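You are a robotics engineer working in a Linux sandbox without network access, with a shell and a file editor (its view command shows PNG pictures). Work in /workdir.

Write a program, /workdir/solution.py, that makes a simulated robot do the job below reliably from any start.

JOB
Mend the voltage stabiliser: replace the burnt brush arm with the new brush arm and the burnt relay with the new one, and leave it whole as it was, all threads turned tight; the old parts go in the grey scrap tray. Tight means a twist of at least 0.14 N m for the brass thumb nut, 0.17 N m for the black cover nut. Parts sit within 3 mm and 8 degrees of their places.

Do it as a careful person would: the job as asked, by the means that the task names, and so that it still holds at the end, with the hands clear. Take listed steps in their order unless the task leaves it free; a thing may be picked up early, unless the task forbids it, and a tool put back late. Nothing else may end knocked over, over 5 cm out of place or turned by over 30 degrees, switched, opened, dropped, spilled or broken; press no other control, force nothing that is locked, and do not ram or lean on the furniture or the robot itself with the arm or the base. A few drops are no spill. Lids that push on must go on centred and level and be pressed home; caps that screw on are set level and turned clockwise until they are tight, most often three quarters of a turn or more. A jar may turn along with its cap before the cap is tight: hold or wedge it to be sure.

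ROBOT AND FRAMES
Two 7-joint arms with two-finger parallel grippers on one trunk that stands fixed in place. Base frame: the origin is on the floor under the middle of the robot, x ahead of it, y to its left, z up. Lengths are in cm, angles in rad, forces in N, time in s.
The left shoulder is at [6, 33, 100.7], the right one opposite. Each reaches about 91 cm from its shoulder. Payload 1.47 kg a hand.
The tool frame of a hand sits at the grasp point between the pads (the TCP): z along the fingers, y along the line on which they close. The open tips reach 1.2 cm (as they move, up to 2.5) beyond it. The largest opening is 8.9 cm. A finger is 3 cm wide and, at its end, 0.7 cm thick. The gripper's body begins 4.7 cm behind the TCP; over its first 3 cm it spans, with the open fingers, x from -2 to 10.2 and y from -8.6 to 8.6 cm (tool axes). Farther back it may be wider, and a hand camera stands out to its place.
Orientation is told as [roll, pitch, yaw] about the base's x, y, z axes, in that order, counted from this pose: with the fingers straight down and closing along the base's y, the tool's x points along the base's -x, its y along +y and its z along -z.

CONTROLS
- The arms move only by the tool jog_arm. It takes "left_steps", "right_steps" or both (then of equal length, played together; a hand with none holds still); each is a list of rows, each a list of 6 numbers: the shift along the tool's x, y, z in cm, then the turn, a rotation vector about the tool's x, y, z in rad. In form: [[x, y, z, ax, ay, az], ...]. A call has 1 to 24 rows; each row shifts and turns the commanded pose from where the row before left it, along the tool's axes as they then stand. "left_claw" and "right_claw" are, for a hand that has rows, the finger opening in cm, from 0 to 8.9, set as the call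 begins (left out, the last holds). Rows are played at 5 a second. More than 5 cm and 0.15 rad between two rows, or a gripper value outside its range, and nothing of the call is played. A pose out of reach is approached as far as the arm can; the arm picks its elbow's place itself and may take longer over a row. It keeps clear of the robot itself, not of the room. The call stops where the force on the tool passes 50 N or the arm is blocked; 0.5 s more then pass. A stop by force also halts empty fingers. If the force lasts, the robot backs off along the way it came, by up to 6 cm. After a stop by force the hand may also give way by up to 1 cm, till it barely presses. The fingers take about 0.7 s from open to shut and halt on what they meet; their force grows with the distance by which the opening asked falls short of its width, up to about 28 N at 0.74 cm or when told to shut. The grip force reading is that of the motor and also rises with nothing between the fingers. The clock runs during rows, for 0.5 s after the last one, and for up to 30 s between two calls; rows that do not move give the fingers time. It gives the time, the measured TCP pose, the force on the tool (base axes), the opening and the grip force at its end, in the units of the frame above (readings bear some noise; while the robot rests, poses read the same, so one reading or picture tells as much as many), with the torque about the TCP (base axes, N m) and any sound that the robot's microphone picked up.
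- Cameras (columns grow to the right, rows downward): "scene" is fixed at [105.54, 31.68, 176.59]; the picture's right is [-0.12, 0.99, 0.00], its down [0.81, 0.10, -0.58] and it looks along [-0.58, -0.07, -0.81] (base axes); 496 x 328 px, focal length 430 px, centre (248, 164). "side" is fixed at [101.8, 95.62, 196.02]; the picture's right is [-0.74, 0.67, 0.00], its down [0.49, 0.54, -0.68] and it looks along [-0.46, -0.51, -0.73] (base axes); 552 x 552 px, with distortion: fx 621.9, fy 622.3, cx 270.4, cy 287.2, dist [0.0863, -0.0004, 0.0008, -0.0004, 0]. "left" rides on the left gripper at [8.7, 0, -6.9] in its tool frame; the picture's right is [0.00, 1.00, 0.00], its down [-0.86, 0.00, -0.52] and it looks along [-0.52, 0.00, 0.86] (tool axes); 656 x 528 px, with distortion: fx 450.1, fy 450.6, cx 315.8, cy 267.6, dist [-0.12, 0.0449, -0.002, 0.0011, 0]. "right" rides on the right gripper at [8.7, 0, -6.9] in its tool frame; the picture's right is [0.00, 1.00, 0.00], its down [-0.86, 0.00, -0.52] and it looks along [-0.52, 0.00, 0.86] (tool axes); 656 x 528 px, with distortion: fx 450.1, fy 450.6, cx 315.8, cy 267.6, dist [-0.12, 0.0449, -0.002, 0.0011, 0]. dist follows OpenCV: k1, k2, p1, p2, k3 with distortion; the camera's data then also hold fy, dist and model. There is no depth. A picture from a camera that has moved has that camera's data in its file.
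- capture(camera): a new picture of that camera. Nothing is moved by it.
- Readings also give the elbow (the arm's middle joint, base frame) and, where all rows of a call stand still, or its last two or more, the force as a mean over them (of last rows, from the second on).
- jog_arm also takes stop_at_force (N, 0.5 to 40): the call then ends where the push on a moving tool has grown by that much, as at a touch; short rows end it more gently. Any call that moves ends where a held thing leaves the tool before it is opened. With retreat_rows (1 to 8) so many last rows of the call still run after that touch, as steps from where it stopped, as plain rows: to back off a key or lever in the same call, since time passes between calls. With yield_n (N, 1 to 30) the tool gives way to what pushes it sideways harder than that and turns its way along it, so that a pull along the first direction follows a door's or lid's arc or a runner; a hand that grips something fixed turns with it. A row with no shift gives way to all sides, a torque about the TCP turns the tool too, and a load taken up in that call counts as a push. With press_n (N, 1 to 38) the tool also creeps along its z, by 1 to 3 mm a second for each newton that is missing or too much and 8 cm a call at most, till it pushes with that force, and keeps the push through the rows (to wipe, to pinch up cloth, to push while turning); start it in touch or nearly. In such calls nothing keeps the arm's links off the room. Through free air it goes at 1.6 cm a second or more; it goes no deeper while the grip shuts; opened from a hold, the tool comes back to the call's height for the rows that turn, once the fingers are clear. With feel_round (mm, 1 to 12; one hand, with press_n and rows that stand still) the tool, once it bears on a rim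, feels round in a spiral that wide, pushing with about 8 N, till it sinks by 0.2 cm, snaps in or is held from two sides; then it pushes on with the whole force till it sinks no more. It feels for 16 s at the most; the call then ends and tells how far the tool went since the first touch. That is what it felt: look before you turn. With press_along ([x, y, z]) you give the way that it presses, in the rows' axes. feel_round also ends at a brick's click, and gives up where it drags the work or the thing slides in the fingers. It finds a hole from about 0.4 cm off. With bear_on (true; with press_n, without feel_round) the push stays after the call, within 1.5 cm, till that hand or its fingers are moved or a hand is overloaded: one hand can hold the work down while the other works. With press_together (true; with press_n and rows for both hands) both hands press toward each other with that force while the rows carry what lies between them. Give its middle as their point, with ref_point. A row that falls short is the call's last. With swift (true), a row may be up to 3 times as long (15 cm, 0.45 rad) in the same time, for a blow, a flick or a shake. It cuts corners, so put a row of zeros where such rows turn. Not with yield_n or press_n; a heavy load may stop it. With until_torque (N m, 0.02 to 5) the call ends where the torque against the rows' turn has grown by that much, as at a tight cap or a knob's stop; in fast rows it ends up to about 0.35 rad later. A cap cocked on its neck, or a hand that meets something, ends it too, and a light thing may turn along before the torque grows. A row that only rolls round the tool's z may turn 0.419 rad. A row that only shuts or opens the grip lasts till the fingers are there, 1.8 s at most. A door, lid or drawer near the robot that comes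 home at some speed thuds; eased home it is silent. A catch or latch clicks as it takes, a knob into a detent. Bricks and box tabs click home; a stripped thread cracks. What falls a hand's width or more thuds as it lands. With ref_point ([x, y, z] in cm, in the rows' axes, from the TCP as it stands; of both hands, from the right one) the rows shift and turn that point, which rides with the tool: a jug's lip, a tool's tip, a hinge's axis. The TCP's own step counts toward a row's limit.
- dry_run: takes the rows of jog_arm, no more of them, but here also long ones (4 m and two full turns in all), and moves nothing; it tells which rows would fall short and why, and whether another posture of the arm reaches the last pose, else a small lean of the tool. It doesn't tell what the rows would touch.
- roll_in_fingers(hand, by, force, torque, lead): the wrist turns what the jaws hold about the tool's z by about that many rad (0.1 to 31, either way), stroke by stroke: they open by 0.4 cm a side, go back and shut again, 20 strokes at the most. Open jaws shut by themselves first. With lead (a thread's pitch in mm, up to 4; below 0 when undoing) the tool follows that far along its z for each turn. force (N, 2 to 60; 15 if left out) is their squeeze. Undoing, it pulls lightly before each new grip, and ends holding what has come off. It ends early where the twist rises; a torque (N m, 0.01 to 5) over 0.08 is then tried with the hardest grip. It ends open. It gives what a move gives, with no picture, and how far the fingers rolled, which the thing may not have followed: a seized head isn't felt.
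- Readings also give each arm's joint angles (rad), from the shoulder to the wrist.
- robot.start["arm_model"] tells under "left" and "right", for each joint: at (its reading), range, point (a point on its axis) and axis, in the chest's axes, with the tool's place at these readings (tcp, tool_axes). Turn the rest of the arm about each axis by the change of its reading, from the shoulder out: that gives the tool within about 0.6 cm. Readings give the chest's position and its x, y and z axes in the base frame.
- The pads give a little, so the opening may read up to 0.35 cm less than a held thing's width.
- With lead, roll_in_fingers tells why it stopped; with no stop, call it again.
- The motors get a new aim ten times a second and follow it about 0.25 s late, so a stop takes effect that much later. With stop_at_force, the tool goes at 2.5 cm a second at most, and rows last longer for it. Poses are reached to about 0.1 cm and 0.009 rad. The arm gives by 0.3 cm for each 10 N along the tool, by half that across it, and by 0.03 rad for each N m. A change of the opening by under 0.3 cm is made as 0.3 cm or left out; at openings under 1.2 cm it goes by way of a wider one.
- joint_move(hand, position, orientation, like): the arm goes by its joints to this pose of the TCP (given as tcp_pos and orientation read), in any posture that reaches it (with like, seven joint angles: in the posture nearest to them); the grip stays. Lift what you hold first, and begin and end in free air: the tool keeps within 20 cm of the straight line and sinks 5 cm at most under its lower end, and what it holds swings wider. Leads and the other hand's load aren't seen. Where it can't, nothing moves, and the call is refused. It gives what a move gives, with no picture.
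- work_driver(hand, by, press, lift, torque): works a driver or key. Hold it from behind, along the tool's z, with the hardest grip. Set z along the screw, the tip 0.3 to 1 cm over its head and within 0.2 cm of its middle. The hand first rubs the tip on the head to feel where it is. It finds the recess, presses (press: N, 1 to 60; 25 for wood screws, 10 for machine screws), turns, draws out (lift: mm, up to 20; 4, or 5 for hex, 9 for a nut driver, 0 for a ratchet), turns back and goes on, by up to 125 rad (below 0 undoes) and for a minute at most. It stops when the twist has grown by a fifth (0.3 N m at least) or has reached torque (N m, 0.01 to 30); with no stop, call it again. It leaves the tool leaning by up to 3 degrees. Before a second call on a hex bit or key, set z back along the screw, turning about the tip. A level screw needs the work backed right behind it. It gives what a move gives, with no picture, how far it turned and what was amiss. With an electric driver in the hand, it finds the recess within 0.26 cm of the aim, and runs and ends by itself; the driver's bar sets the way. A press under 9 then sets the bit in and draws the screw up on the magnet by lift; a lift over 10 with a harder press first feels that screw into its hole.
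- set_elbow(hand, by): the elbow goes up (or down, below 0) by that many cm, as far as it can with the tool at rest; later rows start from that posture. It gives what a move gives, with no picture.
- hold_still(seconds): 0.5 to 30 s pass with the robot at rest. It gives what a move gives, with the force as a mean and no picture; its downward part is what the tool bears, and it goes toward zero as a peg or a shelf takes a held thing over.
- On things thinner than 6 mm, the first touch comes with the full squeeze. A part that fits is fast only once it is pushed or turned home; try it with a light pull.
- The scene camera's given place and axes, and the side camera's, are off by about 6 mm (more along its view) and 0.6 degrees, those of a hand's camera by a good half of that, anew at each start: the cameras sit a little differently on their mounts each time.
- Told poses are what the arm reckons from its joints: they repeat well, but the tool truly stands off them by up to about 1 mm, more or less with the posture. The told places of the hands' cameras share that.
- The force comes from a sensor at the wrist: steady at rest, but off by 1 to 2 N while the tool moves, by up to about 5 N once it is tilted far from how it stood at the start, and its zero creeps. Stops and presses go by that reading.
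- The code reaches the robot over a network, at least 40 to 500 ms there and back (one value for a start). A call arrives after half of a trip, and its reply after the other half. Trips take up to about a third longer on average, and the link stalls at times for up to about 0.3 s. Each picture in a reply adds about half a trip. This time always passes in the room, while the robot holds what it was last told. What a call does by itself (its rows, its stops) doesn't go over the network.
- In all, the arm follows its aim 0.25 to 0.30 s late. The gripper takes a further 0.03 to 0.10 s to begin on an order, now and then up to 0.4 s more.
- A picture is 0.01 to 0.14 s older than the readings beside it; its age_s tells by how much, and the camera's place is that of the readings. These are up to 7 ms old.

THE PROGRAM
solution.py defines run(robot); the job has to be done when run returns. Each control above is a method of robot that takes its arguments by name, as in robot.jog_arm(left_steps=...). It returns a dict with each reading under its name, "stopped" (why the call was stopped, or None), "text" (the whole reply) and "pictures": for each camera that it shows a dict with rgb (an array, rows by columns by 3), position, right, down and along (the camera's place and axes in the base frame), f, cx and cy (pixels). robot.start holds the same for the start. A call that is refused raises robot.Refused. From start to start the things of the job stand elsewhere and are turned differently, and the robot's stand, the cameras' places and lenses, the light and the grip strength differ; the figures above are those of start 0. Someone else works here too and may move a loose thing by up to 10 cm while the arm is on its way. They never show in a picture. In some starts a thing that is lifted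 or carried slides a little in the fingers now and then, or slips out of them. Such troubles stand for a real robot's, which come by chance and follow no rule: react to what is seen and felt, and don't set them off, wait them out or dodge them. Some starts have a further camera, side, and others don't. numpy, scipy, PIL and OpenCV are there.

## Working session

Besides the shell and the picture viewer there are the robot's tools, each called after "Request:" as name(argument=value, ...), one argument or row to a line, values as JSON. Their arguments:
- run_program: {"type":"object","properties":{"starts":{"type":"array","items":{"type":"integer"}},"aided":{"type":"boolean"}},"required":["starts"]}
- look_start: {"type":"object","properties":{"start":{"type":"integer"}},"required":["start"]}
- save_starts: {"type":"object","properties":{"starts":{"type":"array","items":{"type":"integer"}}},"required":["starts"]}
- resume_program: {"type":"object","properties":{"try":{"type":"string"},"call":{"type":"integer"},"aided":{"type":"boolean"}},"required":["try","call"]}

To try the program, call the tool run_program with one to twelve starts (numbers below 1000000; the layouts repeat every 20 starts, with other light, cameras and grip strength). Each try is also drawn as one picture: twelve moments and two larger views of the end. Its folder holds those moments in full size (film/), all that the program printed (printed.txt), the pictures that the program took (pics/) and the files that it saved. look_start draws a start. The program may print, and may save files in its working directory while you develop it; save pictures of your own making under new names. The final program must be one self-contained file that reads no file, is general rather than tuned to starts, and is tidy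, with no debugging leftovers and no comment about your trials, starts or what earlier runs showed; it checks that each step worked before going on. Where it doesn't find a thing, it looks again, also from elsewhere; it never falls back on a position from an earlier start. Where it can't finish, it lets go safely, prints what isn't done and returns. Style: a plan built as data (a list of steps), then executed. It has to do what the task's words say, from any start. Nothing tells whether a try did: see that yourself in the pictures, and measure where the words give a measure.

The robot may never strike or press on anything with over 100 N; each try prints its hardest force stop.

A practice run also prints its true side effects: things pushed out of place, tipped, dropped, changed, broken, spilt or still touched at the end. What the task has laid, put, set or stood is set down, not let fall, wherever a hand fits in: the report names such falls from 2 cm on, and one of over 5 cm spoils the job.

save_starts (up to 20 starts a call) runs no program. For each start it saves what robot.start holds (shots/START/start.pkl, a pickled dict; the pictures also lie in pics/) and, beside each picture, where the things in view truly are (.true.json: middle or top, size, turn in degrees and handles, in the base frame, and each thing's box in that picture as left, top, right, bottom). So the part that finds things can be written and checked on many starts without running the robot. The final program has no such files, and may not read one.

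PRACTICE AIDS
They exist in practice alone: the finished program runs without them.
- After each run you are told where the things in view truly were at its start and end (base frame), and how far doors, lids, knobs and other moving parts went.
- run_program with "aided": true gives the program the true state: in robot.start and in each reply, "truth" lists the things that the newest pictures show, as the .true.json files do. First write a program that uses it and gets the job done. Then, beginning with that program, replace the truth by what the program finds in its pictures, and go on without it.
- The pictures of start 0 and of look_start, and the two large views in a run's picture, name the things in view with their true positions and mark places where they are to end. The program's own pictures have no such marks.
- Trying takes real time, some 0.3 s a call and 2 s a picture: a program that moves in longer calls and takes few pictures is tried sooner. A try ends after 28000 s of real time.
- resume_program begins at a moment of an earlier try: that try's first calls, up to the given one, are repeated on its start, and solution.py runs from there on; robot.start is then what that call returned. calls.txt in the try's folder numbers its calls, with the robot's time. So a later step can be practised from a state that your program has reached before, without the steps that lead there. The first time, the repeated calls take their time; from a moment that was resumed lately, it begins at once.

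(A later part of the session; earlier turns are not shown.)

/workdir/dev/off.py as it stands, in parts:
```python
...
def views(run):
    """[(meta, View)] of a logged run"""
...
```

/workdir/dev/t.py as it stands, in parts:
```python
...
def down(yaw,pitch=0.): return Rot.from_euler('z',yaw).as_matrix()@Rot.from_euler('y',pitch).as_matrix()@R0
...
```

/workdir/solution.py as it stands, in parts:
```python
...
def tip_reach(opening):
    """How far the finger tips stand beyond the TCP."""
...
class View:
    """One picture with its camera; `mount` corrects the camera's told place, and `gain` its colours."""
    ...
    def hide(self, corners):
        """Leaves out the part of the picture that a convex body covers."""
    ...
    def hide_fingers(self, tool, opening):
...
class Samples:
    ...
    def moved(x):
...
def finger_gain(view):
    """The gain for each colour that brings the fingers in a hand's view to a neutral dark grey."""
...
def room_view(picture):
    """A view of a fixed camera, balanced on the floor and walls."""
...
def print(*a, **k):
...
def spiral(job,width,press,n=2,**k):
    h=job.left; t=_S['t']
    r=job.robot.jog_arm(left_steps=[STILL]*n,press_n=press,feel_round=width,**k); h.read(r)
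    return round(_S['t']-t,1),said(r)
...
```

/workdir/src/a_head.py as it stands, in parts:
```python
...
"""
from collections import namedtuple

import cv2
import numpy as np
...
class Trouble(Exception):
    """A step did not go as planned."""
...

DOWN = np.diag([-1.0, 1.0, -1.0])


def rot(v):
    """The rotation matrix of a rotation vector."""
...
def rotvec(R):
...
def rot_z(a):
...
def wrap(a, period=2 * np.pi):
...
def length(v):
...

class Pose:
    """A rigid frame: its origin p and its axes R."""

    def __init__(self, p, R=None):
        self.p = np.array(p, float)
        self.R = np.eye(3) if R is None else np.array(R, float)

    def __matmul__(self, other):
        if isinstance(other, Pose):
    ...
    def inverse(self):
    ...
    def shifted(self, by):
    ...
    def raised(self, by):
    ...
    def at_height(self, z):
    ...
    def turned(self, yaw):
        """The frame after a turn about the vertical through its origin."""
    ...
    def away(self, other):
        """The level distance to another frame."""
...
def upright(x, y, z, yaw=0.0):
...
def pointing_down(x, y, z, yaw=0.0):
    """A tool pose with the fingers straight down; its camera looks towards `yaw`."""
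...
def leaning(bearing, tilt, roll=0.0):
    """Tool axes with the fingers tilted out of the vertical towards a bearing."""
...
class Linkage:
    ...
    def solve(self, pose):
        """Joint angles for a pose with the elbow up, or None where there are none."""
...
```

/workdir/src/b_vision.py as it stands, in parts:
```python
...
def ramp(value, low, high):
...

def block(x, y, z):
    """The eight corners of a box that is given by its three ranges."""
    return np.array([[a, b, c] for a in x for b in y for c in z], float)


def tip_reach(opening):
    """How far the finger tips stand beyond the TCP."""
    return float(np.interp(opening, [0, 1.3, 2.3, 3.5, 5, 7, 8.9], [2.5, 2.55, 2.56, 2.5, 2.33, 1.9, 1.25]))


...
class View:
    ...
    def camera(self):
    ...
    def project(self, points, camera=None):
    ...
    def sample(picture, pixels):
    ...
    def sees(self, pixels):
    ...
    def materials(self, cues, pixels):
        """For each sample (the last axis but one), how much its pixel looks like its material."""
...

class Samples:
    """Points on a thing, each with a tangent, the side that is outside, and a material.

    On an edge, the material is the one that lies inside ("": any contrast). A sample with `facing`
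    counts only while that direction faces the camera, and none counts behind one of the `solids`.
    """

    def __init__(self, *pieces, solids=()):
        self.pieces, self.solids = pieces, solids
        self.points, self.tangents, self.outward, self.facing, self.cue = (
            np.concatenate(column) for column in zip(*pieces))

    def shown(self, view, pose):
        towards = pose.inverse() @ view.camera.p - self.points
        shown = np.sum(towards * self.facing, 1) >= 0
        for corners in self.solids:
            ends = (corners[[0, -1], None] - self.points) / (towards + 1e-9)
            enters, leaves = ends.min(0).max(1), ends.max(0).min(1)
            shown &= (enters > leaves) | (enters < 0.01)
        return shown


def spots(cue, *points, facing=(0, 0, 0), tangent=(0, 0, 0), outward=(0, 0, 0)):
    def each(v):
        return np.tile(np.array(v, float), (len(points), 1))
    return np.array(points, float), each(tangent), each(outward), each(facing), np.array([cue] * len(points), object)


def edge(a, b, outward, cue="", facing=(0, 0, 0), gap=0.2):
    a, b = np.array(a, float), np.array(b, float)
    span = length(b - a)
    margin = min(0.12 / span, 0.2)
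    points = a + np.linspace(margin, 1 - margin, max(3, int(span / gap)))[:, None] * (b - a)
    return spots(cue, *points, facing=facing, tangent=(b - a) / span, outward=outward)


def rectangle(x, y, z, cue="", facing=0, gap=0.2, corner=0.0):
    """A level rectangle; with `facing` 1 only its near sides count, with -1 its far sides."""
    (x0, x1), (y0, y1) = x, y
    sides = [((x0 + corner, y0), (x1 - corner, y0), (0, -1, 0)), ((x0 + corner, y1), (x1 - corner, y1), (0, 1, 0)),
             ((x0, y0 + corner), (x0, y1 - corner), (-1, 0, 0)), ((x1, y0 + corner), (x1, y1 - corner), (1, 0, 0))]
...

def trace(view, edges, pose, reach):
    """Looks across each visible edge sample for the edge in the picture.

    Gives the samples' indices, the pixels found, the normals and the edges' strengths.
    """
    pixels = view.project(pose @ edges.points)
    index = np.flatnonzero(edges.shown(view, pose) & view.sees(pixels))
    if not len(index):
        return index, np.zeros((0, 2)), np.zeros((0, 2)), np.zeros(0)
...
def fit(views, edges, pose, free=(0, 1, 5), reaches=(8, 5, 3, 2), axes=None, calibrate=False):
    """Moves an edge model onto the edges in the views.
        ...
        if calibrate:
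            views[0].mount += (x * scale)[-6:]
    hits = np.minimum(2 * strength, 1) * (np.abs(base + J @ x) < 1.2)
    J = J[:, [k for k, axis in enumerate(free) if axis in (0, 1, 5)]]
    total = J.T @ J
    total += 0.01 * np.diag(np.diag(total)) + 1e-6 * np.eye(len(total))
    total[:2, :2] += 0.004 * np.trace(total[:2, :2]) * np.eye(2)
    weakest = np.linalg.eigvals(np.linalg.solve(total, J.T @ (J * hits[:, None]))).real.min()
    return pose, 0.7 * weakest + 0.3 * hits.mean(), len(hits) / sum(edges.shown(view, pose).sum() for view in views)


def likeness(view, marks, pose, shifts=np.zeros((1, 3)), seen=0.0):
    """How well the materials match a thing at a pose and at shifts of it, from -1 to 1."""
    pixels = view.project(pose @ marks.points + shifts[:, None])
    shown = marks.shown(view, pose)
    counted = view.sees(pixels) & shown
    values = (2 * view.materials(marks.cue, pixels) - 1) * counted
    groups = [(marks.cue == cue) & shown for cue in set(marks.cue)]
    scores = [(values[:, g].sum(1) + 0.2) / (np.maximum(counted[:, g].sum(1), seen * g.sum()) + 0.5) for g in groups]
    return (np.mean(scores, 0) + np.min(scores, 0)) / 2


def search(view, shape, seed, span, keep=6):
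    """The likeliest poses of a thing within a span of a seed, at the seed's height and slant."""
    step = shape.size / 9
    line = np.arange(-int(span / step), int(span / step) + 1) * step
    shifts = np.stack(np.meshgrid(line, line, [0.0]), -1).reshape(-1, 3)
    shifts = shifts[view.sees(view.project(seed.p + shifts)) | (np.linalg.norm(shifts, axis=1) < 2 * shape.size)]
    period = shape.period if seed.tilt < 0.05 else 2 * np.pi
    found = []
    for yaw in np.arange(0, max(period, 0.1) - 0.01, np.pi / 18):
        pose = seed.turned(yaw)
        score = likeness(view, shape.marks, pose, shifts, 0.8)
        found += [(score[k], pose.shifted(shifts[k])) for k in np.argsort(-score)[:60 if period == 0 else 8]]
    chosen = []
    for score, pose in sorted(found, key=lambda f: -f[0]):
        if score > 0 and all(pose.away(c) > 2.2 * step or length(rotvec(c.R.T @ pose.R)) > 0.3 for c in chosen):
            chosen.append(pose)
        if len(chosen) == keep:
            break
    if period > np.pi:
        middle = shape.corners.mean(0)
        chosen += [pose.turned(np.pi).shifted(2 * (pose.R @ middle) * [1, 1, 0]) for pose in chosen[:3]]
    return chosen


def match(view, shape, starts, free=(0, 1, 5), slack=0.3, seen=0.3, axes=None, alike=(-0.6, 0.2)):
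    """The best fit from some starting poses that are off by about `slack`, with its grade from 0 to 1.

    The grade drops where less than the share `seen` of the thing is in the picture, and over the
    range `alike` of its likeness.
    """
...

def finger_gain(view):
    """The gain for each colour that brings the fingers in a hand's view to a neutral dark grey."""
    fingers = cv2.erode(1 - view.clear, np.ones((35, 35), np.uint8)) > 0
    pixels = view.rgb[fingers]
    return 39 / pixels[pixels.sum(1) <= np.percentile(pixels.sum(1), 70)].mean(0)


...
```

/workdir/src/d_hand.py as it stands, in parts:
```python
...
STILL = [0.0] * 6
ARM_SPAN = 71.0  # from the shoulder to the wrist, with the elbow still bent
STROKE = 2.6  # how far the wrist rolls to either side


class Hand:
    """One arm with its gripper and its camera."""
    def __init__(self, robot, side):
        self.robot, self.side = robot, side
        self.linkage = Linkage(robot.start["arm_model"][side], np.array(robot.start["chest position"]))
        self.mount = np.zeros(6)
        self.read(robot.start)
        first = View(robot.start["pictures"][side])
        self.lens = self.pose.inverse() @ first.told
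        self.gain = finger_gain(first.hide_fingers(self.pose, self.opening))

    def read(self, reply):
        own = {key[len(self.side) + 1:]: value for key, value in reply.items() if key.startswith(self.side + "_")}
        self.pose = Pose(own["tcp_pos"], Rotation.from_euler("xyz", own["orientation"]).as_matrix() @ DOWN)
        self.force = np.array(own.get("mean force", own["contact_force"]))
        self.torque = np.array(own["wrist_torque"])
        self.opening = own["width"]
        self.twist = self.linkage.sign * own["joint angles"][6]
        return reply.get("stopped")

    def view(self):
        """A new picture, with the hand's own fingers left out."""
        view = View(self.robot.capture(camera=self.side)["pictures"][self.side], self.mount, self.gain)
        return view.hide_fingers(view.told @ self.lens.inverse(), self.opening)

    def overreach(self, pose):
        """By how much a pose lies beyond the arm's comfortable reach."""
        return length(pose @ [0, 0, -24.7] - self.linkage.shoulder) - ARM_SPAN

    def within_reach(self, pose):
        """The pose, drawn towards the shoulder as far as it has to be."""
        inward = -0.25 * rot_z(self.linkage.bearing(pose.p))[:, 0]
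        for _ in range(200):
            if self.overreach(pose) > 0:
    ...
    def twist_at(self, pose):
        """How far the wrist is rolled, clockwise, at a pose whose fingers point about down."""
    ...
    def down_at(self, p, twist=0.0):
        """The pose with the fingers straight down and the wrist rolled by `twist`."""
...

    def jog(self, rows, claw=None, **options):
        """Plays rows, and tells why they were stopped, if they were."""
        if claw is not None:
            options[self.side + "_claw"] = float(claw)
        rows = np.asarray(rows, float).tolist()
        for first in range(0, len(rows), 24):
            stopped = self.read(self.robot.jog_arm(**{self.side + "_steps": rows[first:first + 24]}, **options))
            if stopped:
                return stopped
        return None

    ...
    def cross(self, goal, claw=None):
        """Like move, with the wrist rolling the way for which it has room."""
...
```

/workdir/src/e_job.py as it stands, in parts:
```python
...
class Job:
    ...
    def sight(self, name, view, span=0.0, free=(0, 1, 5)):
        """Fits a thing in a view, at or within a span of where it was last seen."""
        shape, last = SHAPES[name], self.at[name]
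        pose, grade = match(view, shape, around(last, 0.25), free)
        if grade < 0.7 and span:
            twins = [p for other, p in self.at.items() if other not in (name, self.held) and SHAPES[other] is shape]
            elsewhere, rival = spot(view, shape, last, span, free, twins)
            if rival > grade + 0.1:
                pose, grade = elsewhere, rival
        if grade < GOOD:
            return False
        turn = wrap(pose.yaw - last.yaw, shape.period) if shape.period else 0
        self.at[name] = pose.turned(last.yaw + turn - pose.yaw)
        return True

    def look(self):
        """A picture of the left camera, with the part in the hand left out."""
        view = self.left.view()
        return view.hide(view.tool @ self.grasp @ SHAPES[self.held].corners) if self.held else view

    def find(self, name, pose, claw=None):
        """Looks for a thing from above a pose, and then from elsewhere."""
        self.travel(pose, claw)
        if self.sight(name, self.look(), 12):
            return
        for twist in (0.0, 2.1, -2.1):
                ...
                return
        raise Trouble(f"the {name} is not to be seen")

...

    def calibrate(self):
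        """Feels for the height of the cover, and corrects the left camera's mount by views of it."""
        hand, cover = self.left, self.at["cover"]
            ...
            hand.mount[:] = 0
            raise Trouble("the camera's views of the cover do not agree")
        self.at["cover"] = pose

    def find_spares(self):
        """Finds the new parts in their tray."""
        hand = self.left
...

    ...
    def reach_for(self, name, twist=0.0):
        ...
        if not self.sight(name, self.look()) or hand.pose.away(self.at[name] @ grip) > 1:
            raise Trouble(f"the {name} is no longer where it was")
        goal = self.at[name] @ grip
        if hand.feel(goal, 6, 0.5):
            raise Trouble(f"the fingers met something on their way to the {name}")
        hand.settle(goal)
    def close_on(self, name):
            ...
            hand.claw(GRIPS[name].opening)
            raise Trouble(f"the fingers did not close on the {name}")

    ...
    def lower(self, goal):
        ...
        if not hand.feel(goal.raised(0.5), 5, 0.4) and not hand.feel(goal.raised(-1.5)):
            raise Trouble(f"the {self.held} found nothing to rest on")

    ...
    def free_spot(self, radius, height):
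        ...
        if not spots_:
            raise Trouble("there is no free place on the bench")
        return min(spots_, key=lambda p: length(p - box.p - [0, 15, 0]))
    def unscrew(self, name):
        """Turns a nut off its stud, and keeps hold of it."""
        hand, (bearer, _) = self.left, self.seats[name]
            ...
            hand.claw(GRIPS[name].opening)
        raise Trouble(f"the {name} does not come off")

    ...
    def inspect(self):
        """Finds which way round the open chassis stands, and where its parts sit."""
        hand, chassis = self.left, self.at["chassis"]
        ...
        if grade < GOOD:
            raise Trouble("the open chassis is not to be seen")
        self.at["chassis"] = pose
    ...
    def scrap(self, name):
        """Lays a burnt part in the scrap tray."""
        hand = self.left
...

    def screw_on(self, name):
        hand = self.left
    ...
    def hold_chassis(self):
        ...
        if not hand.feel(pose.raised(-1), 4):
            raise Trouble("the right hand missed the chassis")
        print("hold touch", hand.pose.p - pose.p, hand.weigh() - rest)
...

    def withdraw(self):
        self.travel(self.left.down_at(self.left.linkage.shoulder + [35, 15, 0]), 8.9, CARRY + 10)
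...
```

View /workdir/pics/m.png

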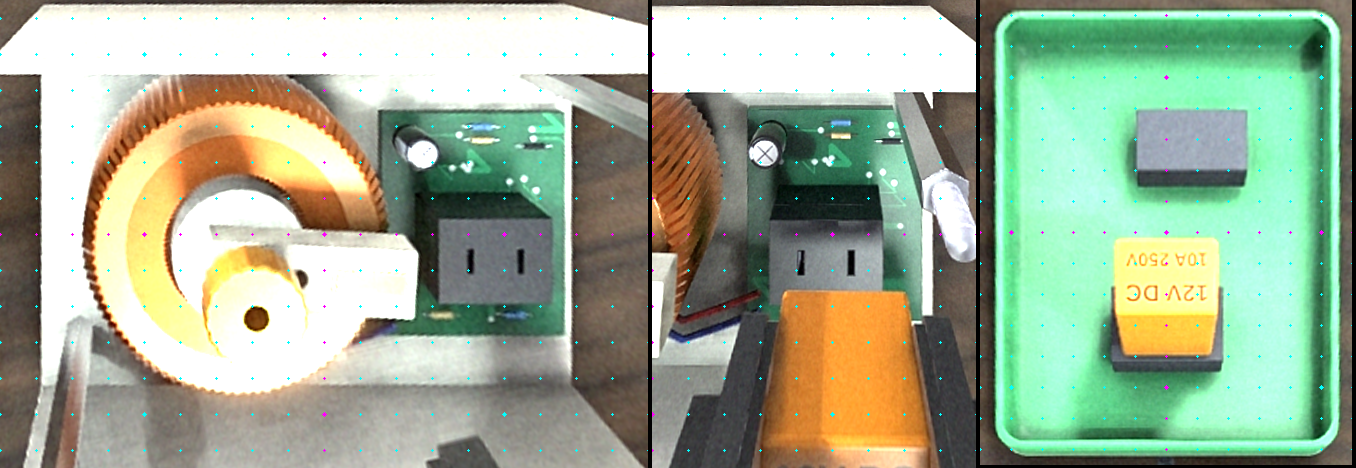

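```bash
cd /workdir; mkdir -p old; cp -r src old/src_v1; python - <<'EOF'
s=open('src/b_vision.py').read()
def rep(a,b,n=1):
    global s
    assert s.count(a)>=1,a
    s=s.replace(a,b) if n==0 else s.replace(a,b,n)
i=s.index('def block(x, y, z):'); j=s.index('def tip_reach')
s=s[:i]+'''def block(x, y, z, gap=np.inf):
    """Points on a box that is given by its three ranges: its corners, and more if they are too far apart."""
    lines = [np.linspace(r[0], r[-1], max(len(r), int(np.ptp(r) / gap) + 2)) for r in (x, y, z)]
    points = np.stack(np.meshgrid(*lines, indexing="ij"), -1).reshape(-1, 3)
    return points[((points == points[0]) | (points == points[-1])).any(1)]


def drum(x, y, z, radius, count=16):
    """Points on the rims of an upright cylinder."""
    a = np.arange(count) * 2 * np.pi / count
    return np.array([[x + radius * np.cos(t), y + radius * np.sin(t), h] for t in a for h in z])


'''+s[j:]
i=s.index('class Samples:'); j=s.index('def trace(')
s=s[:i]+'''class Samples:
    """Points on a thing, each with a tangent, the side that is outside, and a material.

    On an edge, the material is the one that lies inside ("": any contrast). A sample counts only
    while both its `facing` directions face the camera, and never behind one of the `solids`.
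    """

    def __init__(self, *pieces, solids=()):
        self.pieces, self.solids = pieces, solids
        self.points, self.tangents, self.outward, self.facing, self.cue = (
            np.concatenate(column) for column in zip(*pieces))

    def shown(self, view, pose, shifts=np.zeros(3)):
        eye = pose.inverse() @ view.camera.p
        eyes = eye - shifts @ pose.R
        shown = True
        for facing in self.facing.swapaxes(0, 1):
            shown = shown & (eyes @ facing.T >= np.sum(self.points * facing, 1))
        for corners in self.solids:
            ends = (corners[[0, -1], None] - self.points) / (eye - self.points + 1e-9)
            enters, leaves = ends.min(0).max(1), ends.max(0).min(1)
            shown &= (enters > leaves) | (enters < 0.01)
        return shown


def spots(cue, points, facing=0.0, also=0.0, tangent=0.0, outward=0.0):
    points = np.array(points, float)

    def each(v):
        return np.broadcast_to(np.array(v, float), points.shape)

    return (points, each(tangent), each(outward), np.stack([each(facing), each(also)], 1),
            np.array([cue] * len(points), object))


def line(a, b, gap):
    """Points between two ends, and their direction."""
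    a, b = np.array(a, float), np.array(b, float)
    span = length(b - a)
    margin = min(0.12 / span, 0.2)
    return a + np.linspace(margin, 1 - margin, max(3, int(span / gap)))[:, None] * (b - a), (b - a) / span


def spokes(count, offset=0.5):
    """Level unit vectors all round."""
    a = (np.arange(count) + offset) * 2 * np.pi / count
    return np.c_[np.cos(a), np.sin(a), 0 * a]


def edge(a, b, outward, cue="", facing=0.0, gap=0.2):
    points, tangent = line(a, b, gap)
    return spots(cue, points, facing, 0.0, tangent, outward)


def rectangle(x, y, z, cue="", facing=0, gap=0.2, corner=0.0):
    """A level rectangle; with `facing` 1 only its near sides count, with -1 its far sides."""
    (x0, x1), (y0, y1) = x, y
    sides = [((x0 + corner, y0), (x1 - corner, y0), (0, -1, 0)), ((x0 + corner, y1), (x1 - corner, y1), (0, 1, 0)),
             ((x0, y0 + corner), (x0, y1 - corner), (-1, 0, 0)), ((x1, y0 + corner), (x1, y1 - corner), (1, 0, 0))]
    return [edge((*a, z), (*b, z), out, cue, facing * np.array(out), gap) for a, b, out in sides]


def circle(x, y, z, radius, cue="", facing=0, count=32):
    """A level circle; with `facing` 1 only its near half counts, with -1 its far half."""
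    out = spokes(count)
    return spots(cue, [x, y, z] + radius * out, facing * out, 0.0, np.cross(UP, out), out)


def on_face(normal, *pieces):
    """The same samples, counting only while a face is turned towards the camera."""
    return [(p, t, o, np.stack([f[:, 0], np.broadcast_to(normal, p.shape)], 1), c) for p, t, o, f, c in pieces]


def ridge(points, tangent, one, other, cue, sharp=True):
    """Samples where two faces meet: an outline while only one is in view, and a crease while both are."""
    pieces = [spots(cue, points, s * one, -s * other, tangent, one + other) for s in (1, -1)]
    return pieces + [spots("", points, one, other, tangent, one + other)] * sharp


def box_ridges(ranges, cue, gap):
    pieces, axes = [], np.eye(3)
    for along, i, j in ((0, 1, 2), (1, 2, 0), (2, 0, 1)):
        for a, b in ((0, 0), (0, 1), (1, 0), (1, 1)):
            ends = [ranges[i][a] * axes[i] + ranges[j][b] * axes[j] + t * axes[along] for t in ranges[along]]
            pieces += ridge(*line(*ends, gap), (2 * a - 1) * axes[i], (2 * b - 1) * axes[j], cue)
    return pieces


def drum_ridges(radius, height, cue, count):
    out = spokes(count)
    pieces = ridge(radius * out, np.cross(UP, out), -UP, out, cue)
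    pieces += ridge(radius * out + height * UP, np.cross(UP, out), UP, out, cue)
    for z in line(0 * UP, height * UP, 6.0 / count)[0]:
        pieces += ridge(radius * out + z, UP, spokes(count, 0), spokes(count, 1), cue, False)
    return pieces


def halo(pieces, inside, outside):
    """Marks of a material just inside the outline that some ridges make, and of its absence outside."""
    marks = []
    for points, tangents, outward, facing, cue in pieces:
        if cue[0]:
            outward = outward / np.linalg.norm(outward, axis=1)[:, None]
            marks += [(points - inside * outward, tangents, outward, facing, cue),
                      (points + outside * outward, tangents, outward, facing, "-" + cue)]
    return marks


'''+s[j:]
i=s.index('def likeness('); j=s.index('def finger_gain')
s=s[:i]+'''def likeness(view, marks, pose, shifts=np.zeros((1, 3)), seen=0.0):
    """How well the materials match a thing at a pose and at shifts of it, from -1 to 1."""
    shown = marks.shown(view, pose, shifts)
    used = shown.any(0)
    shown, cues = shown[:, used], marks.cue[used]
    pixels = view.project(pose @ marks.points[used] + shifts[:, None])
    counted = view.sees(pixels) & shown
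    values = (2 * view.materials(cues, pixels) - 1) * counted
    scores = [(values[:, g].sum(1) + 0.2) / (np.maximum(counted[:, g].sum(1), seen * shown[:, g].sum(1)) + 0.5)
              for g in (cues == cue for cue in sorted(set(cues)))]
    return (np.mean(scores, 0) + np.min(scores, 0)) / 2


def best_two(values):
    """The mean of the two highest values along the first axis: a thing may be hidden in the other views."""
    return np.sort(values, 0)[-2:].mean(0)


def search(views, shape, places, turns, keep):
    """The likeliest poses of a thing, with its origin at one of the places and turned in one of the ways."""
    found = []
    for pose in turns:
        score = best_two([likeness(view, shape.marks, pose, places, 0.8) for view in views])
        found += [(score[k], pose.shifted(places[k])) for k in np.argsort(-score)[:max(8, 60 // len(turns))]]
    chosen = []
    for score, pose in sorted(found, key=lambda f: -f[0]):
        if score > 0 and all(pose.away(c) > shape.size / 4 or length(rotvec(c.R.T @ pose.R)) > 0.3 for c in chosen):
            chosen.append(pose)
        if len(chosen) == keep:
            break
    return chosen


def headings(shape, pose):
    """A pose turned about the vertical in small steps, as far as that makes the thing look different."""
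    period = shape.period if abs(pose.R[2, 2]) > 0.99 else np.pi if shape.period == 0 else 2 * np.pi
    return [pose.turned(yaw) for yaw in np.arange(0, max(period, 0.1) - 0.01, np.pi / 18)]


def ends_swapped(shape, pose, axis=UP):
    """A thing after half a turn about an axis through its middle."""
    R = rot(np.pi * axis) @ pose.R
    return Pose(pose @ shape.middle - R @ shape.middle, R)


def match(views, shape, starts, free=(0, 1, 5), slack=0.3, seen=0.3, axes=None, alike=(-0.6, 0.2)):
    """The best fit from some starting poses that are off by about `slack`, with its grade from 0 to 1.

    The grade drops where less than the share `seen` of the thing is in the pictures, and over the
    range `alike` of its likeness.
    """
    best = (None, 0.0)
    for start in starts:
        spins = shape.period == 0 and abs(start.R[2, 2]) > 0.9
        reach = np.clip(slack * views[0].focal[0] / length(views[0].camera.p - start.p), 3, 24)
        pose, share, visible = fit(views, shape.edges, start, [axis for axis in free if axis != 5 or not spins],
                                   np.geomspace(reach, 2, 5).round(), axes)
        looks = best_two([likeness(view, shape.marks, pose)[0] for view in views])
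        grade = share * min(visible / seen, 1) * ramp(looks, *alike)
        if grade > best[1] and abs(pose.p[2] - start.p[2]) < max(1.5 * slack, 1):
            best = (pose, grade)
    return best


def around(pose, by):
    """A pose and four others beside it."""
    return [pose.shifted([x, y, 0]) for x, y in ((0, 0), (by, 0), (-by, 0), (0, by), (0, -by))]


def lattice(span, step, heights=(0.0,)):
    line_ = np.arange(-int(span / step), int(span / step) + 1) * step
    return np.stack(np.meshgrid(line_, line_, heights), -1).reshape(-1, 3)


def spot(view, shape, seed, span, free=(0, 1, 5), avoid=()):
    """The best fit of a thing that stands like a seed and within a span of it, away from the poses to avoid."""
    shifts = lattice(span, shape.size / 9)
    shifts = shifts[view.sees(view.project(seed.p + shifts)) | (np.linalg.norm(shifts, axis=1) < 2 * shape.size)]
    starts = search([view], shape, shifts, headings(shape, seed), 6)
    starts += [ends_swapped(shape, start) for start in starts[:3] if shape.period > np.pi]
    starts = [start for start in starts if all(start.away(p) > 1.5 for p in avoid)]
    pose, _ = match([view], shape, starts, free, shape.size / 6, 0.7, alike=(-0.2, 0.5))
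    starts = around(pose, shape.size / 12) if pose else []
    return match([view], shape, starts, free, shape.size / 12, 0.7, alike=(-0.2, 0.5))


def blobs(views, shape, places, keep=10):
    """Those of some places at which the views show a patch of a part's material and of about its size."""
    scores = []
    for view in views:
        pixels = view.project(places)
        radius = 0.5 * view.focal[0] / length(view.camera.p - places.mean(0))
        cue = view.cue(shape.cue)
        patch = cv2.GaussianBlur(cue, (0, 0), radius) - 0.8 * cv2.GaussianBlur(cue, (0, 0), 4 * radius)
        scores.append(view.sample(patch, pixels) * view.sees(pixels))
    score, chosen = best_two(scores), []
    while len(chosen) < keep and score.max() > 0.08:
        chosen.append(places[score.argmax()])
        score[np.linalg.norm(places - chosen[-1], axis=1) < 1.6] = 0
    return chosen


def hunt(views, shape, places):
    """The best fit of a part that lies on any of its sides, with its middle near one of the places."""
    near = lattice(0.8, 0.4, (-0.5, 0, 0.5))
    places = [blob + near for blob in blobs(views, shape, places)]
    if not places:
        return None, 0.0
    turns = [Pose(-pose.R @ shape.middle, pose.R) for R in shape.rests for pose in headings(shape, Pose(0 * UP, R))]
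    starts = search(views, shape, np.concatenate(places), turns, 12)
    pose, _ = match(views, shape, starts, range(6), 0.45, 0.6, alike=(-0.2, 0.5))
    return refit(views, shape, pose) if pose else (None, 0.0)


def refit(views, shape, pose):
    """The best fit near a pose, with the part's ends and faces also tried the other way round."""
    others = [ends_swapped(shape, pose, axis) for axis in pose.R.T] if shape.period else []
    return match(views, shape, around(pose, 0.2) + others, range(6), 0.3, 0.6, alike=(-0.2, 0.5))


'''+s[j:]
rep('line_ = np.arange(-int(span / step), int(span / step) + 1) * step\n    return np.stack(np.meshgrid(line_, line_, heights), -1)','steps = np.arange(-int(span / step), int(span / step) + 1) * step\n    return np.stack(np.meshgrid(steps, steps, heights), -1)')
rep('return pose, 0.7 * weakest + 0.3 * hits.mean(), len(hits) / sum(edges.shown(view, pose).sum() for view in views)',
    'visible = len(hits) / sum(edges.shown(view, pose).sum() for view in views)\n    return pose, 0.7 * weakest + 0.3 * hits.mean(), visible')
open('src/b_vision.py','w').write(s)
s=open('src/a_head.py').read()
rep('DOWN = np.diag([-1.0, 1.0, -1.0])\n','UP = np.array([0.0, 0.0, 1.0])\nDOWN = np.diag([-1.0, 1.0, -1.0])  # the tool\'s axes with the fingers straight down\n')
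rep('''class Pose:''','''def unit(v):
    return np.asarray(v, float) / length(v)


class Pose:''')
open('src/a_head.py','w').write(s)
EOF
cat > src/c_things.py <<'EOF'


# ---------------------------------------------------------------- the things of the job


class Shape:
    """The model of a thing. Its frame lies at its foot, with x along its long side.

    `solids` are convex sets of points that enclose it; of a part, the first is the one to be held.
    `size` is its radius, `cue` its material, and it looks the same after a turn by `period` (0: after any).
    `rests` are the ways in which a part may come to lie, and `aim` is where it is best held.
    """

    def __init__(self, edges, marks, solids, size, period, cue="", rests=(np.eye(3),), aim=None):
        self.edges, self.marks, self.solids, self.size, self.period = edges, marks, solids, size, period
        self.cue, self.rests = cue, rests
        self.points = np.concatenate(solids)
        self.low, self.high = solids[0].min(0), solids[0].max(0)
        self.middle = (self.low + self.high) / 2
        self.aim = self.middle if aim is None else np.array(aim, float)


WALL_TOP, COVER_TOP, STUD_TOP = 8.8, 9.0, 10.2
HUB = (-2.6, 0.4)  # the middle of the coil, on the chassis
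PITCH = 0.1
ON_SIDE, ON_END, ON_TOP = rot([np.pi / 2, 0, 0]), rot([0, np.pi / 2, 0]), rot([np.pi, 0, 0])


def nut_shape(radius, height, cue):
    holes = on_face(UP, circle(0, 0, height, 0.27, count=16)) + on_face(-UP, circle(0, 0, 0, 0.27, count=16))
    return Shape(Samples(*drum_ridges(radius, height, cue, 32), *holes),
                 Samples(*halo(drum_ridges(radius, height, cue, 10), 0.4, 0.45)),
                 [drum(0, 0, (0, height), radius)], 1.8, 0, cue, (np.eye(3), ON_SIDE))


def arm_shape(cue):
    body = (-0.9, 4), (-0.8, 0.8), (0, 1)
    top = on_face(UP, *rectangle((2.1, 3.8), (-0.3, 0.3), 1.02, "yellow", gap=0.12),
                  circle(0, 0, 1, 0.27, count=12), circle(1.2, 0, 1, 0.21, count=12))
    underside = on_face(-UP, circle(0, 0, 0, 0.27, count=12), circle(1.2, 0, 0, 0.21, count=12))
    strip = spots("yellow", [(2.4, 0, 1), (3, 0, 1), (3.5, 0, 1)], UP)
    return Shape(Samples(*box_ridges(body, cue, 0.2), *top, *underside),
                 Samples(*halo(box_ridges(body, cue, 1.2), 0.3, 0.6), strip),
                 [block(*body, 1), block((3, 3.7), (-0.3, 0.3), (-0.6, 0))], 2.5, 2 * np.pi, cue,
                 (np.eye(3), ON_TOP, ON_SIDE, ON_SIDE.T, ON_END.T), (0.7, 0, 0.5))


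def relay_shape(cue):
    body = (-1.4, 1.4), (-1.05, 1.05), (0, 3.3)
    return Shape(Samples(*box_ridges(body, cue, 0.17)), Samples(*halo(box_ridges(body, cue, 1), 0.35, 0.6)),
                 [block(*body, 1), block((-0.75, 0.75), (-0.3, 0.3), (-0.8, 0))], 2.4, np.pi, cue,
                 (np.eye(3), ON_SIDE, ON_END))


def tray_shape(half_x, half_y, height, cue):
    x, y = np.array([-half_x, half_x]), np.array([-half_y, half_y])
    edges = Samples(*rectangle(x, y, height, cue, -1, 0.3, 1), *rectangle(x, y, 0.1, "", 1, 0.6, 1),
                    *rectangle(x + [0.3, -0.3], y + [0.3, -0.3], height, "", 1, 0.6, 1))
    marks = Samples(*rectangle(x * 0.82, y * 0.82, height / 2, cue, gap=3),
                    *[piece for other in ("-" + cue, "wood") for z, facing in ((height, -1), (0, 1))
                      for piece in rectangle(x * 1.18, y * 1.18, z, other, facing, 3)])
    rims = [block(x, s * (half_y - np.array([0, 0.7])), (0, height)) for s in (1, -1)]
    rims += [block(s * (half_x - np.array([0, 0.7])), y, (0, height)) for s in (1, -1)]
    return Shape(edges, marks, [block(x, y, (0, 0.35)), *rims], 8.5, np.pi)


def cover_shape():
    x, y = (-8.55, 8.55), (-6.1, 6.1)
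    skirts = [edge((8.55 * e, *a), (8.55 * e, *b), out, "red", (e, 0, 0), 0.6) for e in (1, -1)
              for a, b, out in (((-6.1, 0.8), (6.1, 0.8), (0, 0, -1)), ((-6.1, 1), (-6.1, 8.5), (0, -1, 0)),
                                ((6.1, 1), (6.1, 8.5), (0, 1, 0)))]
    edges = Samples(*rectangle(x, y, COVER_TOP, "red", -1, 0.3, 0.3),
                    *rectangle(x, y, COVER_TOP, "", 1, 0.4, 0.3), *skirts)
    marks = Samples(*rectangle((-7.4, 7.4), (-5, 5), COVER_TOP, "red", gap=3),
                    *[spots("red", [(8.55 * e, -5, 2), (8.55 * e, 5, 2)], (e, 0, 0)) for e in (1, -1)],
                    spots("cool", [(-2.5, 0, 12), (0, 0, 12), (2.5, 0, 12)]),
                    *rectangle((-9.7, 9.7), (-7.2, 7.2), COVER_TOP, "-red", -1, 3),
                    spots("-red", [(a, b, COVER_TOP) for a in (-6, 0, 6) for b in (-7.2, 7.2)]))
    solids = [block((-4.2, 4.2), (-0.7, 0.7), (9.8, 12), 2), block(x, y, (WALL_TOP, COVER_TOP), 2),
              *[block((8.55 * e,), y, (0.8, COVER_TOP), 2) for e in (1, -1)]]
    return Shape(edges, marks, solids, 7.0, np.pi, "red")


def chassis_shape():
    x, sides = (-8.2, 8.2), ((-6, -5.7), (5.7, 6))
    walls = [block(x, y, (0, WALL_TOP)) for y in sides]
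    screens = walls + [block((-5.8, 0.6), (-2.8, 3.6), (0, 4.9))]
    rims = [piece for y in sides for piece in rectangle(x, y, WALL_TOP, "white", gap=0.7)]
    ends = [edge((8.19 * e, *a), (8.19 * e, *b), (e, 0, 0), "white", (-e, 0, 0), 0.45) for e in (1, -1)
            for a, b in (((-5.7, 0.84), (5.7, 0.84)), ((-5.7, 1), (-5.7, WALL_TOP)), ((5.7, 1), (5.7, WALL_TOP)))]
    board = rectangle((2.2, 7.75), (-3.2, 2.8), 1.26, "green", gap=0.4)
    coil = [circle(*HUB, 5.01, 2.88, count=40), circle(*HUB, 5.53, 1.7, "", -1)]
    marks = Samples(circle(*HUB, 5, 3.3, "brown", count=10),
                    spots("green", [(7.2, 2.2, 1.26), (5.5, 2.2, 1.26), (7.3, -2.8, 1.26)]),
                    spots("white", [(a, b, 7.5) for a in (-7, -3.5, 0, 3.5, 7) for b in (-5.69, 5.69)]),
                    *rectangle((-9.4, 9.4), (-7, 7), WALL_TOP, "-white", -1, 3), solids=screens)
    solids = [block(x, (-6, 6), (0, 0.85)), *walls, block((2.2, 7.75), (-3.2, 2.8), (0, 1.4)),
              block((3.2, 6.35), (-2, 0.4), (0, 3.3)), drum(3, 1.9, (0, 2.7), 0.45),
              drum(*HUB, (0, 5), 4.05, 24), drum(*HUB, (0, 5.55), 1.7), drum(*HUB, (0, 7.65), 0.25),
              *[drum(7 * s, 4 * s, (0, z), r) for s in (1, -1) for z, r in ((WALL_TOP, 0.5), (STUD_TOP, 0.25))]]
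    return Shape(Samples(*rims, *ends, *board, *coil, solids=screens), marks, solids, 7.0, 2 * np.pi)


BLACK_NUT = nut_shape(1.17, 1.6, "cool")
SHAPES = {"cover": cover_shape(), "chassis": chassis_shape(),
          "spares tray": tray_shape(5.5, 7, 1.6, "green"), "scrap tray": tray_shape(6.5, 5.5, 2.8, "cool"),
          "first cover nut": BLACK_NUT, "second cover nut": BLACK_NUT, "brass nut": nut_shape(1.08, 1.5, "yellow"),
          "burnt arm": arm_shape("soot"), "new arm": arm_shape("white"),
          "burnt relay": relay_shape("brown"), "new relay": relay_shape("yellow")}

# Where the parts belong on the chassis, and how far above that they first meet a stud or the socket.
Seat = namedtuple("Seat", "pose entry")
ARM_SEAT, RELAY_SEAT = Seat(upright(*HUB, 5.6), 2.05), Seat(upright(4.8, -0.8, 3.3), 0.8)
SEATS = {"cover": Seat(upright(0, 0, 0), 1.4), "brass nut": Seat(upright(*HUB, 6.6), 1.05),
         "first cover nut": Seat(upright(7, 4, COVER_TOP), 1.2),
         "second cover nut": Seat(upright(-7, -4, COVER_TOP), 1.2),
         "burnt arm": ARM_SEAT, "new arm": ARM_SEAT, "burnt relay": RELAY_SEAT, "new relay": RELAY_SEAT}

# The blocks that the new parts stand on in their tray, in the parts' frames.
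HOLDERS = {"new arm": block((-0.9, 2.7), (-1.05, 1.05), (-1, 0)),
           "new relay": block((-1.8, 1.8), (-1.4, 1.4), (-1.3, -0.8))}
EOF
cat dev/g10.py dev/g4.py
```

```text
from off import *
import copy
names=sys.argv[2].split(',') if len(sys.argv)>2 else None
rows={}
for run in sys.argv[1].split(','):
  V=views(run)
  for v in V:
    if v.tool is None or not v.mount.any(): continue
    T=truths(v); dz=v.m['at']['spares tray'].p[2]-76
    for n,p in T:
        if names and n not in names: continue
        if n=='chassis' and 'chassis' not in v.m['at']: continue
        S=SHAPES[n]; p=p.raised(dz); w=copy.copy(v); w.clear=v.clear.copy()
        held=v.m['held'] and SHAPES[v.m['held']] is S and length((v.tool@v.m['grasp']).p-p.p)<1.5
        if not held: hidden(w)
        px=w.project(p@S.edges.points)[S.edges.shown(w,p)]
        vis=w.sees(px).mean()
        if vis<0.3 or ((p.p-w.camera.p)@w.camera.R[:,2])<5: continue
        q,g=match(w,S,around(p,0.25))
        qq,sh,_=fit([w],S.edges,p,(0,1,5) if S.period else (0,1))
        rows.setdefault(n,[]).append(f"  {run[-1]}#{v.m['n']:3d} {'H' if held else ' '} d{length(p.p-w.camera.p):3.0f} vis{vis:.2f} g{g:.2f} share{sh:.2f} "+(f"{(q.p-p.p)[:2].round(2)} {np.degrees(wrap(q.yaw-p.yaw)):.1f}" if q else 'None')+f" {parts(w,S.marks,p)}".replace("'",""))
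for n in rows: print(n); print('\n'.join(rows[n]))
from off import *
ims=[]
def test(tag,V,T):
    for name,tn in (('cover','red steel cover'),('spares tray','green spares tray'),('scrap tray','grey scrap tray')):
        t=T(tn); out=[]; t0=time.time(); sh=SHAPES[name]
        for v in V:
            seed=upright(55,10,76)
            p,g=spot(v,sh,seed,55,(0,1,2,5))
            c=p@sh.corners.mean(0) if p else None
            out.append('-' if p is None else f"{g:.2f} e{np.hypot(*(c[:2]-t['centre'][:2])):.1f} z{p.p[2]-seed.p[2]:.1f}")
        print(tag,name[:6],' | '.join(out),round(time.time()-t0,1))
for s in (0,1,2,3):
    V=views(f'009_start{s}')[:5]; test(s,V,lambda n:[t for v in V for t in v.m['truth'] if t['name']==n][0])
    ims+=[(np.dstack([V[k].cue('wood')]*3)*255).astype(np.uint8)[::2,::2] for k in(0,2,4)]
for s in (4,21,42,68,97):
    A=load(f'007_start{s}'); V=[mkview(a,None,f'007_start{s}') for a in A[:4]]; test(s,V,lambda n:tru(A,n))
sheet(ims,4)
```

```bash
cd /workdir; python - <<'EOF'
s=open('src/d_hand.py').read()
def rep(a,b):
    global s
    assert s.count(a)==1,a
    s=s.replace(a,b)
rep('''STROKE = 2.6  # how far the wrist rolls to either side
''','''STROKE = 2.6  # how far the wrist rolls to either side
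GIVE = 0.04  # how far the arm gives for each newton
LENS = Pose([8.7, 0, -6.9], rot([0, -0.5433, 0]) @ rot_z(np.pi / 2))  # a hand's camera in the tool's frame
''')
i=s.index('        self.mount = np.zeros(6)'); j=s.index('    def overreach')
s=s[:i]+'''        self.mount = np.zeros(6)
        self.offset = np.zeros(3)  # from the tool's reading to where the camera's place puts the tool
        self.load = 0.0  # the width of what it holds
        self.read(robot.start)
        self.gain = finger_gain(View(robot.start["pictures"][side]).hide_fingers(self.pose, self.opening))

    def read(self, reply):
        """Takes in a reply, and tells why its call was stopped, if it was."""
        own = {key[len(self.side) + 1:]: value for key, value in reply.items() if key.startswith(self.side + "_")}
        axes = Rotation.from_euler("xyz", own["orientation"]).as_matrix() @ DOWN
        self.pose = Pose(own["tcp_pos"] + self.offset, axes)
        self.force = np.array(own.get("mean force", own["contact_force"]))
        self.opening = own["width"]
        self.twist = self.linkage.sign * own["joint angles"][6]
        stopped = reply.get("stopped")
        if self.load and (self.opening < self.load - 0.5 or "left the tool" in (stopped or "")):
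            raise Trouble("the part slipped from the fingers")
        return stopped

    def view(self):
        """A new picture, with the hand's own fingers left out."""
        view = View(self.robot.capture(camera=self.side)["pictures"][self.side], self.mount, self.gain)
        tool = view.told @ LENS.inverse()
        self.offset = self.offset + tool.p - self.pose.p
        self.pose = tool
        return view.hide_fingers(tool, self.opening)

'''+s[j:]
i=s.index('    def jog(')
s=s[:i]+'''    def over(self, p, distance, twist=0.0):
        """The pose that points at a place from a distance, leaning outwards as far as it must to reach."""
        for tilt in np.radians(np.arange(0, 61, 5)):
            R = leaning(self.linkage.bearing(p), tilt, np.pi + twist)
            pose = Pose(p - distance * R[:, 2], R)
            if self.overreach(pose) <= 0:
                break
        return self.within_reach(pose)

    def jog(self, rows, claw=None, **options):
        """Plays rows, and tells why they were stopped, if they were."""
        if claw is not None:
            options[self.side + "_claw"] = float(claw)
        rows = np.asarray(rows, float).tolist()
        for first in range(0, len(rows), 24):
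            stopped = self.read(self.robot.jog_arm(**{self.side + "_steps": rows[first:first + 24]}, **options))
            if stopped:
                return stopped
        return None

    def way_to(self, goal, pace):
        """Poses along a straight line, with the wrist rolling the way for which it has room."""
        start = self.pose
        change = start.R.T @ goal.R
        roll = np.arctan2(change[1, 0] - change[0, 1], change[0, 0] + change[1, 1])
        if length(rotvec(change)) > 0.5:
            joints = self.linkage.solve(goal)
            twist = self.twist_at(goal) if joints is None else self.linkage.sign * joints[6]
            spin = twist - self.twist - wrap(self.linkage.bearing(goal.p) - self.linkage.bearing(start.p))
            roll = spin + wrap(roll - spin)
        swing = rotvec(change @ rot_z(-roll))
        count = int(max(length(goal.p - start.p) / pace, np.hypot(roll, length(swing)) / 0.14)) + 1
        return [Pose(start.p + s * (goal.p - start.p), start.R @ rot(s * swing) @ rot_z(s * roll))
                for s in np.linspace(0, 1, count + 1)]

    def follow(self, way, claw=None, **options):
        steps = [a.inverse() @ b for a, b in zip(way, way[1:])]
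        return self.jog([np.r_[step.p, rotvec(step.R)] for step in steps] + [STILL] * (not options), claw, **options)

    def arrive(self, way, claw=None):
        """Follows a way through free air, and makes up for a small miss of its end."""
        stopped = self.follow(way, claw)
        if not stopped and 0.4 < length(way[-1].p - self.pose.p) < 3:
            stopped = self.follow(self.way_to(way[-1], 1.0))
        if stopped or length(way[-1].p - self.pose.p) > 1.5:
            raise Trouble(f"the {self.side} hand did not get through")

    def move(self, goal, claw=None, pace=3.0):
        self.arrive(self.way_to(goal, pace), claw)

    def swing(self, goal):
        """Goes to a pose by the joints, ending with the elbow up."""
        joints = self.linkage.solve(goal)
        if joints is None:
            raise Trouble(f"the {self.side} hand cannot reach its place")
        orientation = Rotation.from_matrix(goal.R @ DOWN).as_euler("xyz")
        if self.read(self.robot.joint_move(hand=self.side, position=(goal.p - self.offset).tolist(),
                                           orientation=orientation.tolist(), like=joints.tolist())):
            raise Trouble(f"the {self.side} hand did not get through")

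    def feel(self, goal, force=3.0, pace=0.12):
        """Goes straight towards a pose until it meets something, and tells whether it did."""
        return self.follow(self.way_to(goal, pace), stop_at_force=force) is not None

    def settle(self, goal):
        """Works off what is left of the way to a pose."""
        for gain in (1.0, 0.7, 0.6):
            step = self.pose.inverse() @ goal
            turn = rotvec(step.R)
            if length(step.p) > 0.07 or length(turn) > 0.007:
                self.jog([gain * np.r_[step.p, turn]])

    def claw(self, opening):
        self.jog([STILL], opening)

    def rise(self, by):
        """A row that goes straight up."""
        return np.r_[by * self.pose.R[2], 0, 0, 0]

    def roll(self, angle, lead=0.0, then=(), **options):
        """Rolls clockwise about the fingers' axis, advancing by `lead` for each turn."""
        count = int(abs(angle) / 0.415) + 1
        row = [0, 0, lead * angle / count / (2 * np.pi), 0, 0, angle / count]
        return self.jog([row] * count + list(then), **options)

    def press(self, force, seconds=1.0, **options):
        """Pushes straight down with a force."""
        self.jog([STILL] * int(5 * seconds), press_n=force, press_along=(-self.pose.R[2]).tolist(), **options)

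    def weigh(self):
        """The upward force on the tool at rest."""
        self.jog([STILL] * 3)
        return self.force[2]

    def ease_off(self, rest):
        """Backs off until the tool bears no more than it did in free air."""
        for _ in range(3):
            push = self.force[2] - rest
            if push > 2:
                self.jog([self.rise(GIVE * (push - 1)), STILL, STILL, STILL])
'''
open('src/d_hand.py','w').write(s)
s=open('src/a_head.py').read()
rep('from collections import namedtuple\n','from collections import namedtuple\nfrom functools import lru_cache\n')
open('src/a_head.py','w').write(s)
EOF
cat > src/d_room.py <<'EOF'


# ---------------------------------------------------------------- room for the hand


class Relief:
    """The height of the bench and of what stands on it, as a map."""

    CORNER, CELL, CELLS = np.array([10.0, -70.0]), 0.1, np.array([900, 1900])

    def __init__(self, bench, solids):
        self.bench, self.solids, self.maps = bench, sorted(solids, key=lambda solid: solid[:, 2].max()), {}

    def cells(self, points):
        return np.clip((points[:, :2] - self.CORNER) / self.CELL + 0.5, 0, self.CELLS - 1).astype(np.int32)

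    def under(self, points, margin):
        """The greatest height within a margin of each point."""
        if margin not in self.maps:
            heights = self.maps[margin] = np.full(self.CELLS, self.bench, np.float32)
            for solid in self.solids:
                outline, top = cv2.convexHull(self.cells(solid)[:, ::-1].copy()), float(solid[:, 2].max())
                cv2.fillConvexPoly(heights, outline, top)
                cv2.polylines(heights, [outline], True, top, max(1, round(2 * margin / self.CELL)))
        return self.maps[margin][tuple(self.cells(points).T)]

    def gap(self, points, margin):
        """How far some points could sink before they met anything."""
        return float((points[:, 2] - self.under(points, margin)).min())

    def room(self, tool, grip):
        """How far the hand could sink at a pose, with its fingers anywhere between shut on a part and open."""
        fingers, body = hand_points(grip.width, grip.opening)
        return min(self.gap(tool @ fingers, 0.15), self.gap(tool @ body, 0.9) - 0.3)


@lru_cache(maxsize=None)
def hand_points(width, opening):
    """Points, in the tool's frame, on the fingers and on the rest of the hand."""
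    tip, inner, outer = tip_reach(width), width / 2, opening / 2
    fingers, body = [], [block((2, 10.2), (-4.5, 4.5), (-7.7, -4.7), 1.3)]
    for side in (-1, 1):
        fingers += [block((-1.5, 1.5), side * np.array([inner + 0.1, outer + out]), tip - np.array(back), 0.45)
                    for out, back in ((0.7, (0, 1.3)), (1.2, (1.3, 3.3)), (2.1, (3.3, 4.6)))]
        body += [block((-1.6, 1.6), side * np.array([inner + 1, outer + 2.6]), (-4.7, -3), 1.3),
                 block((-2, 2), side * np.array([0, outer + 3.6]), (-7.7, -4.2), 1.3)]
    body += [drum(0, 0, np.arange(-20, -7.6, 1.5), 4.8, 20)]
    return np.concatenate(fingers), np.concatenate(body)


# A way to hold a part: the tool's pose in the part's frame, the part's width there, and the opening around it.
Grip = namedtuple("Grip", "pose width opening cost")


def grip_from_above(shape, height, yaw=0.0):
    """The upright grip with the finger tips at a height on a part; its camera looks towards `yaw`."""
    width = float(np.abs(rot_z(yaw)[:2, 1]) @ (shape.high - shape.low)[:2])
    return Grip(pointing_down(*shape.aim[:2], height + tip_reach(width), yaw), width, width + 1.1, 0.0)


def pinches(shape, up):
    """The level lines along which the fingers can close on a part: direction, width and the points they may meet."""
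    extent = shape.high - shape.low
    inside = np.stack(np.meshgrid(*[np.linspace(-0.45, 0.45, 8)] * 3), -1).reshape(-1, 3) * extent
    lines = [(axis, axis @ extent, inside * (1 - axis)) for axis in np.eye(3)]
    if shape.period == 0:
        lines = [(spoke, extent[0], inside * UP) for spoke in spokes(16, 0)[:8]] + lines[2:]
    return [(axis, round(float(width), 2), np.unique(face, axis=0) + shape.middle)
            for axis, width, face in lines if abs(axis @ up) < 0.4 and width < 6]


def grips(shape, part):
    """The ways to hold a part that lies at a pose, best first."""
    up, found = part.R[2], []
    ground = (shape.solids[0] @ up).min()
    aside, depth = (a.ravel() for a in np.meshgrid([0, -0.5, 0.5, -1, 1, -1.4, 1.4],
                                                   [0.6, 0.5, 0.4, 0.28, 0.1, -0.15, -0.45]))
    for axis, width, face in pinches(shape, up):
        for y, tilt in ((y, tilt) for y in (axis, -axis) for tilt in np.radians(np.arange(-32, 65, 8))):
            z = rot(-tilt * y) @ unit(y * (y @ up) - up)
            R = np.c_[np.cross(y, z), y, z]
            local = (face - shape.aim) @ R
            covered = ((np.abs(local[:, 0] + aside[:, None]) < 1.5) & (local[:, 2] < depth[:, None])).mean(1)
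            tips = shape.aim + depth[:, None] * z - aside[:, None] * R[:, 0]
            lowest = tips @ up - 1.5 * abs(R[:, 0] @ up) - (width / 2 + 1.2) * abs(y @ up)
            cost = 2 * abs(tilt) + 3 * (1 - covered / max(covered.max(), 0.1)) + 0.5 * np.abs(aside) + 0.1 * width
            for k in np.flatnonzero((covered >= 0.24) & (lowest > ground + 0.18)):
                pose = Pose(tips[k] - tip_reach(width) * z, R)
                found += [Grip(pose, width, width + 1.1, cost[k]), Grip(pose, width, width + 0.6, cost[k] + 0.7)]
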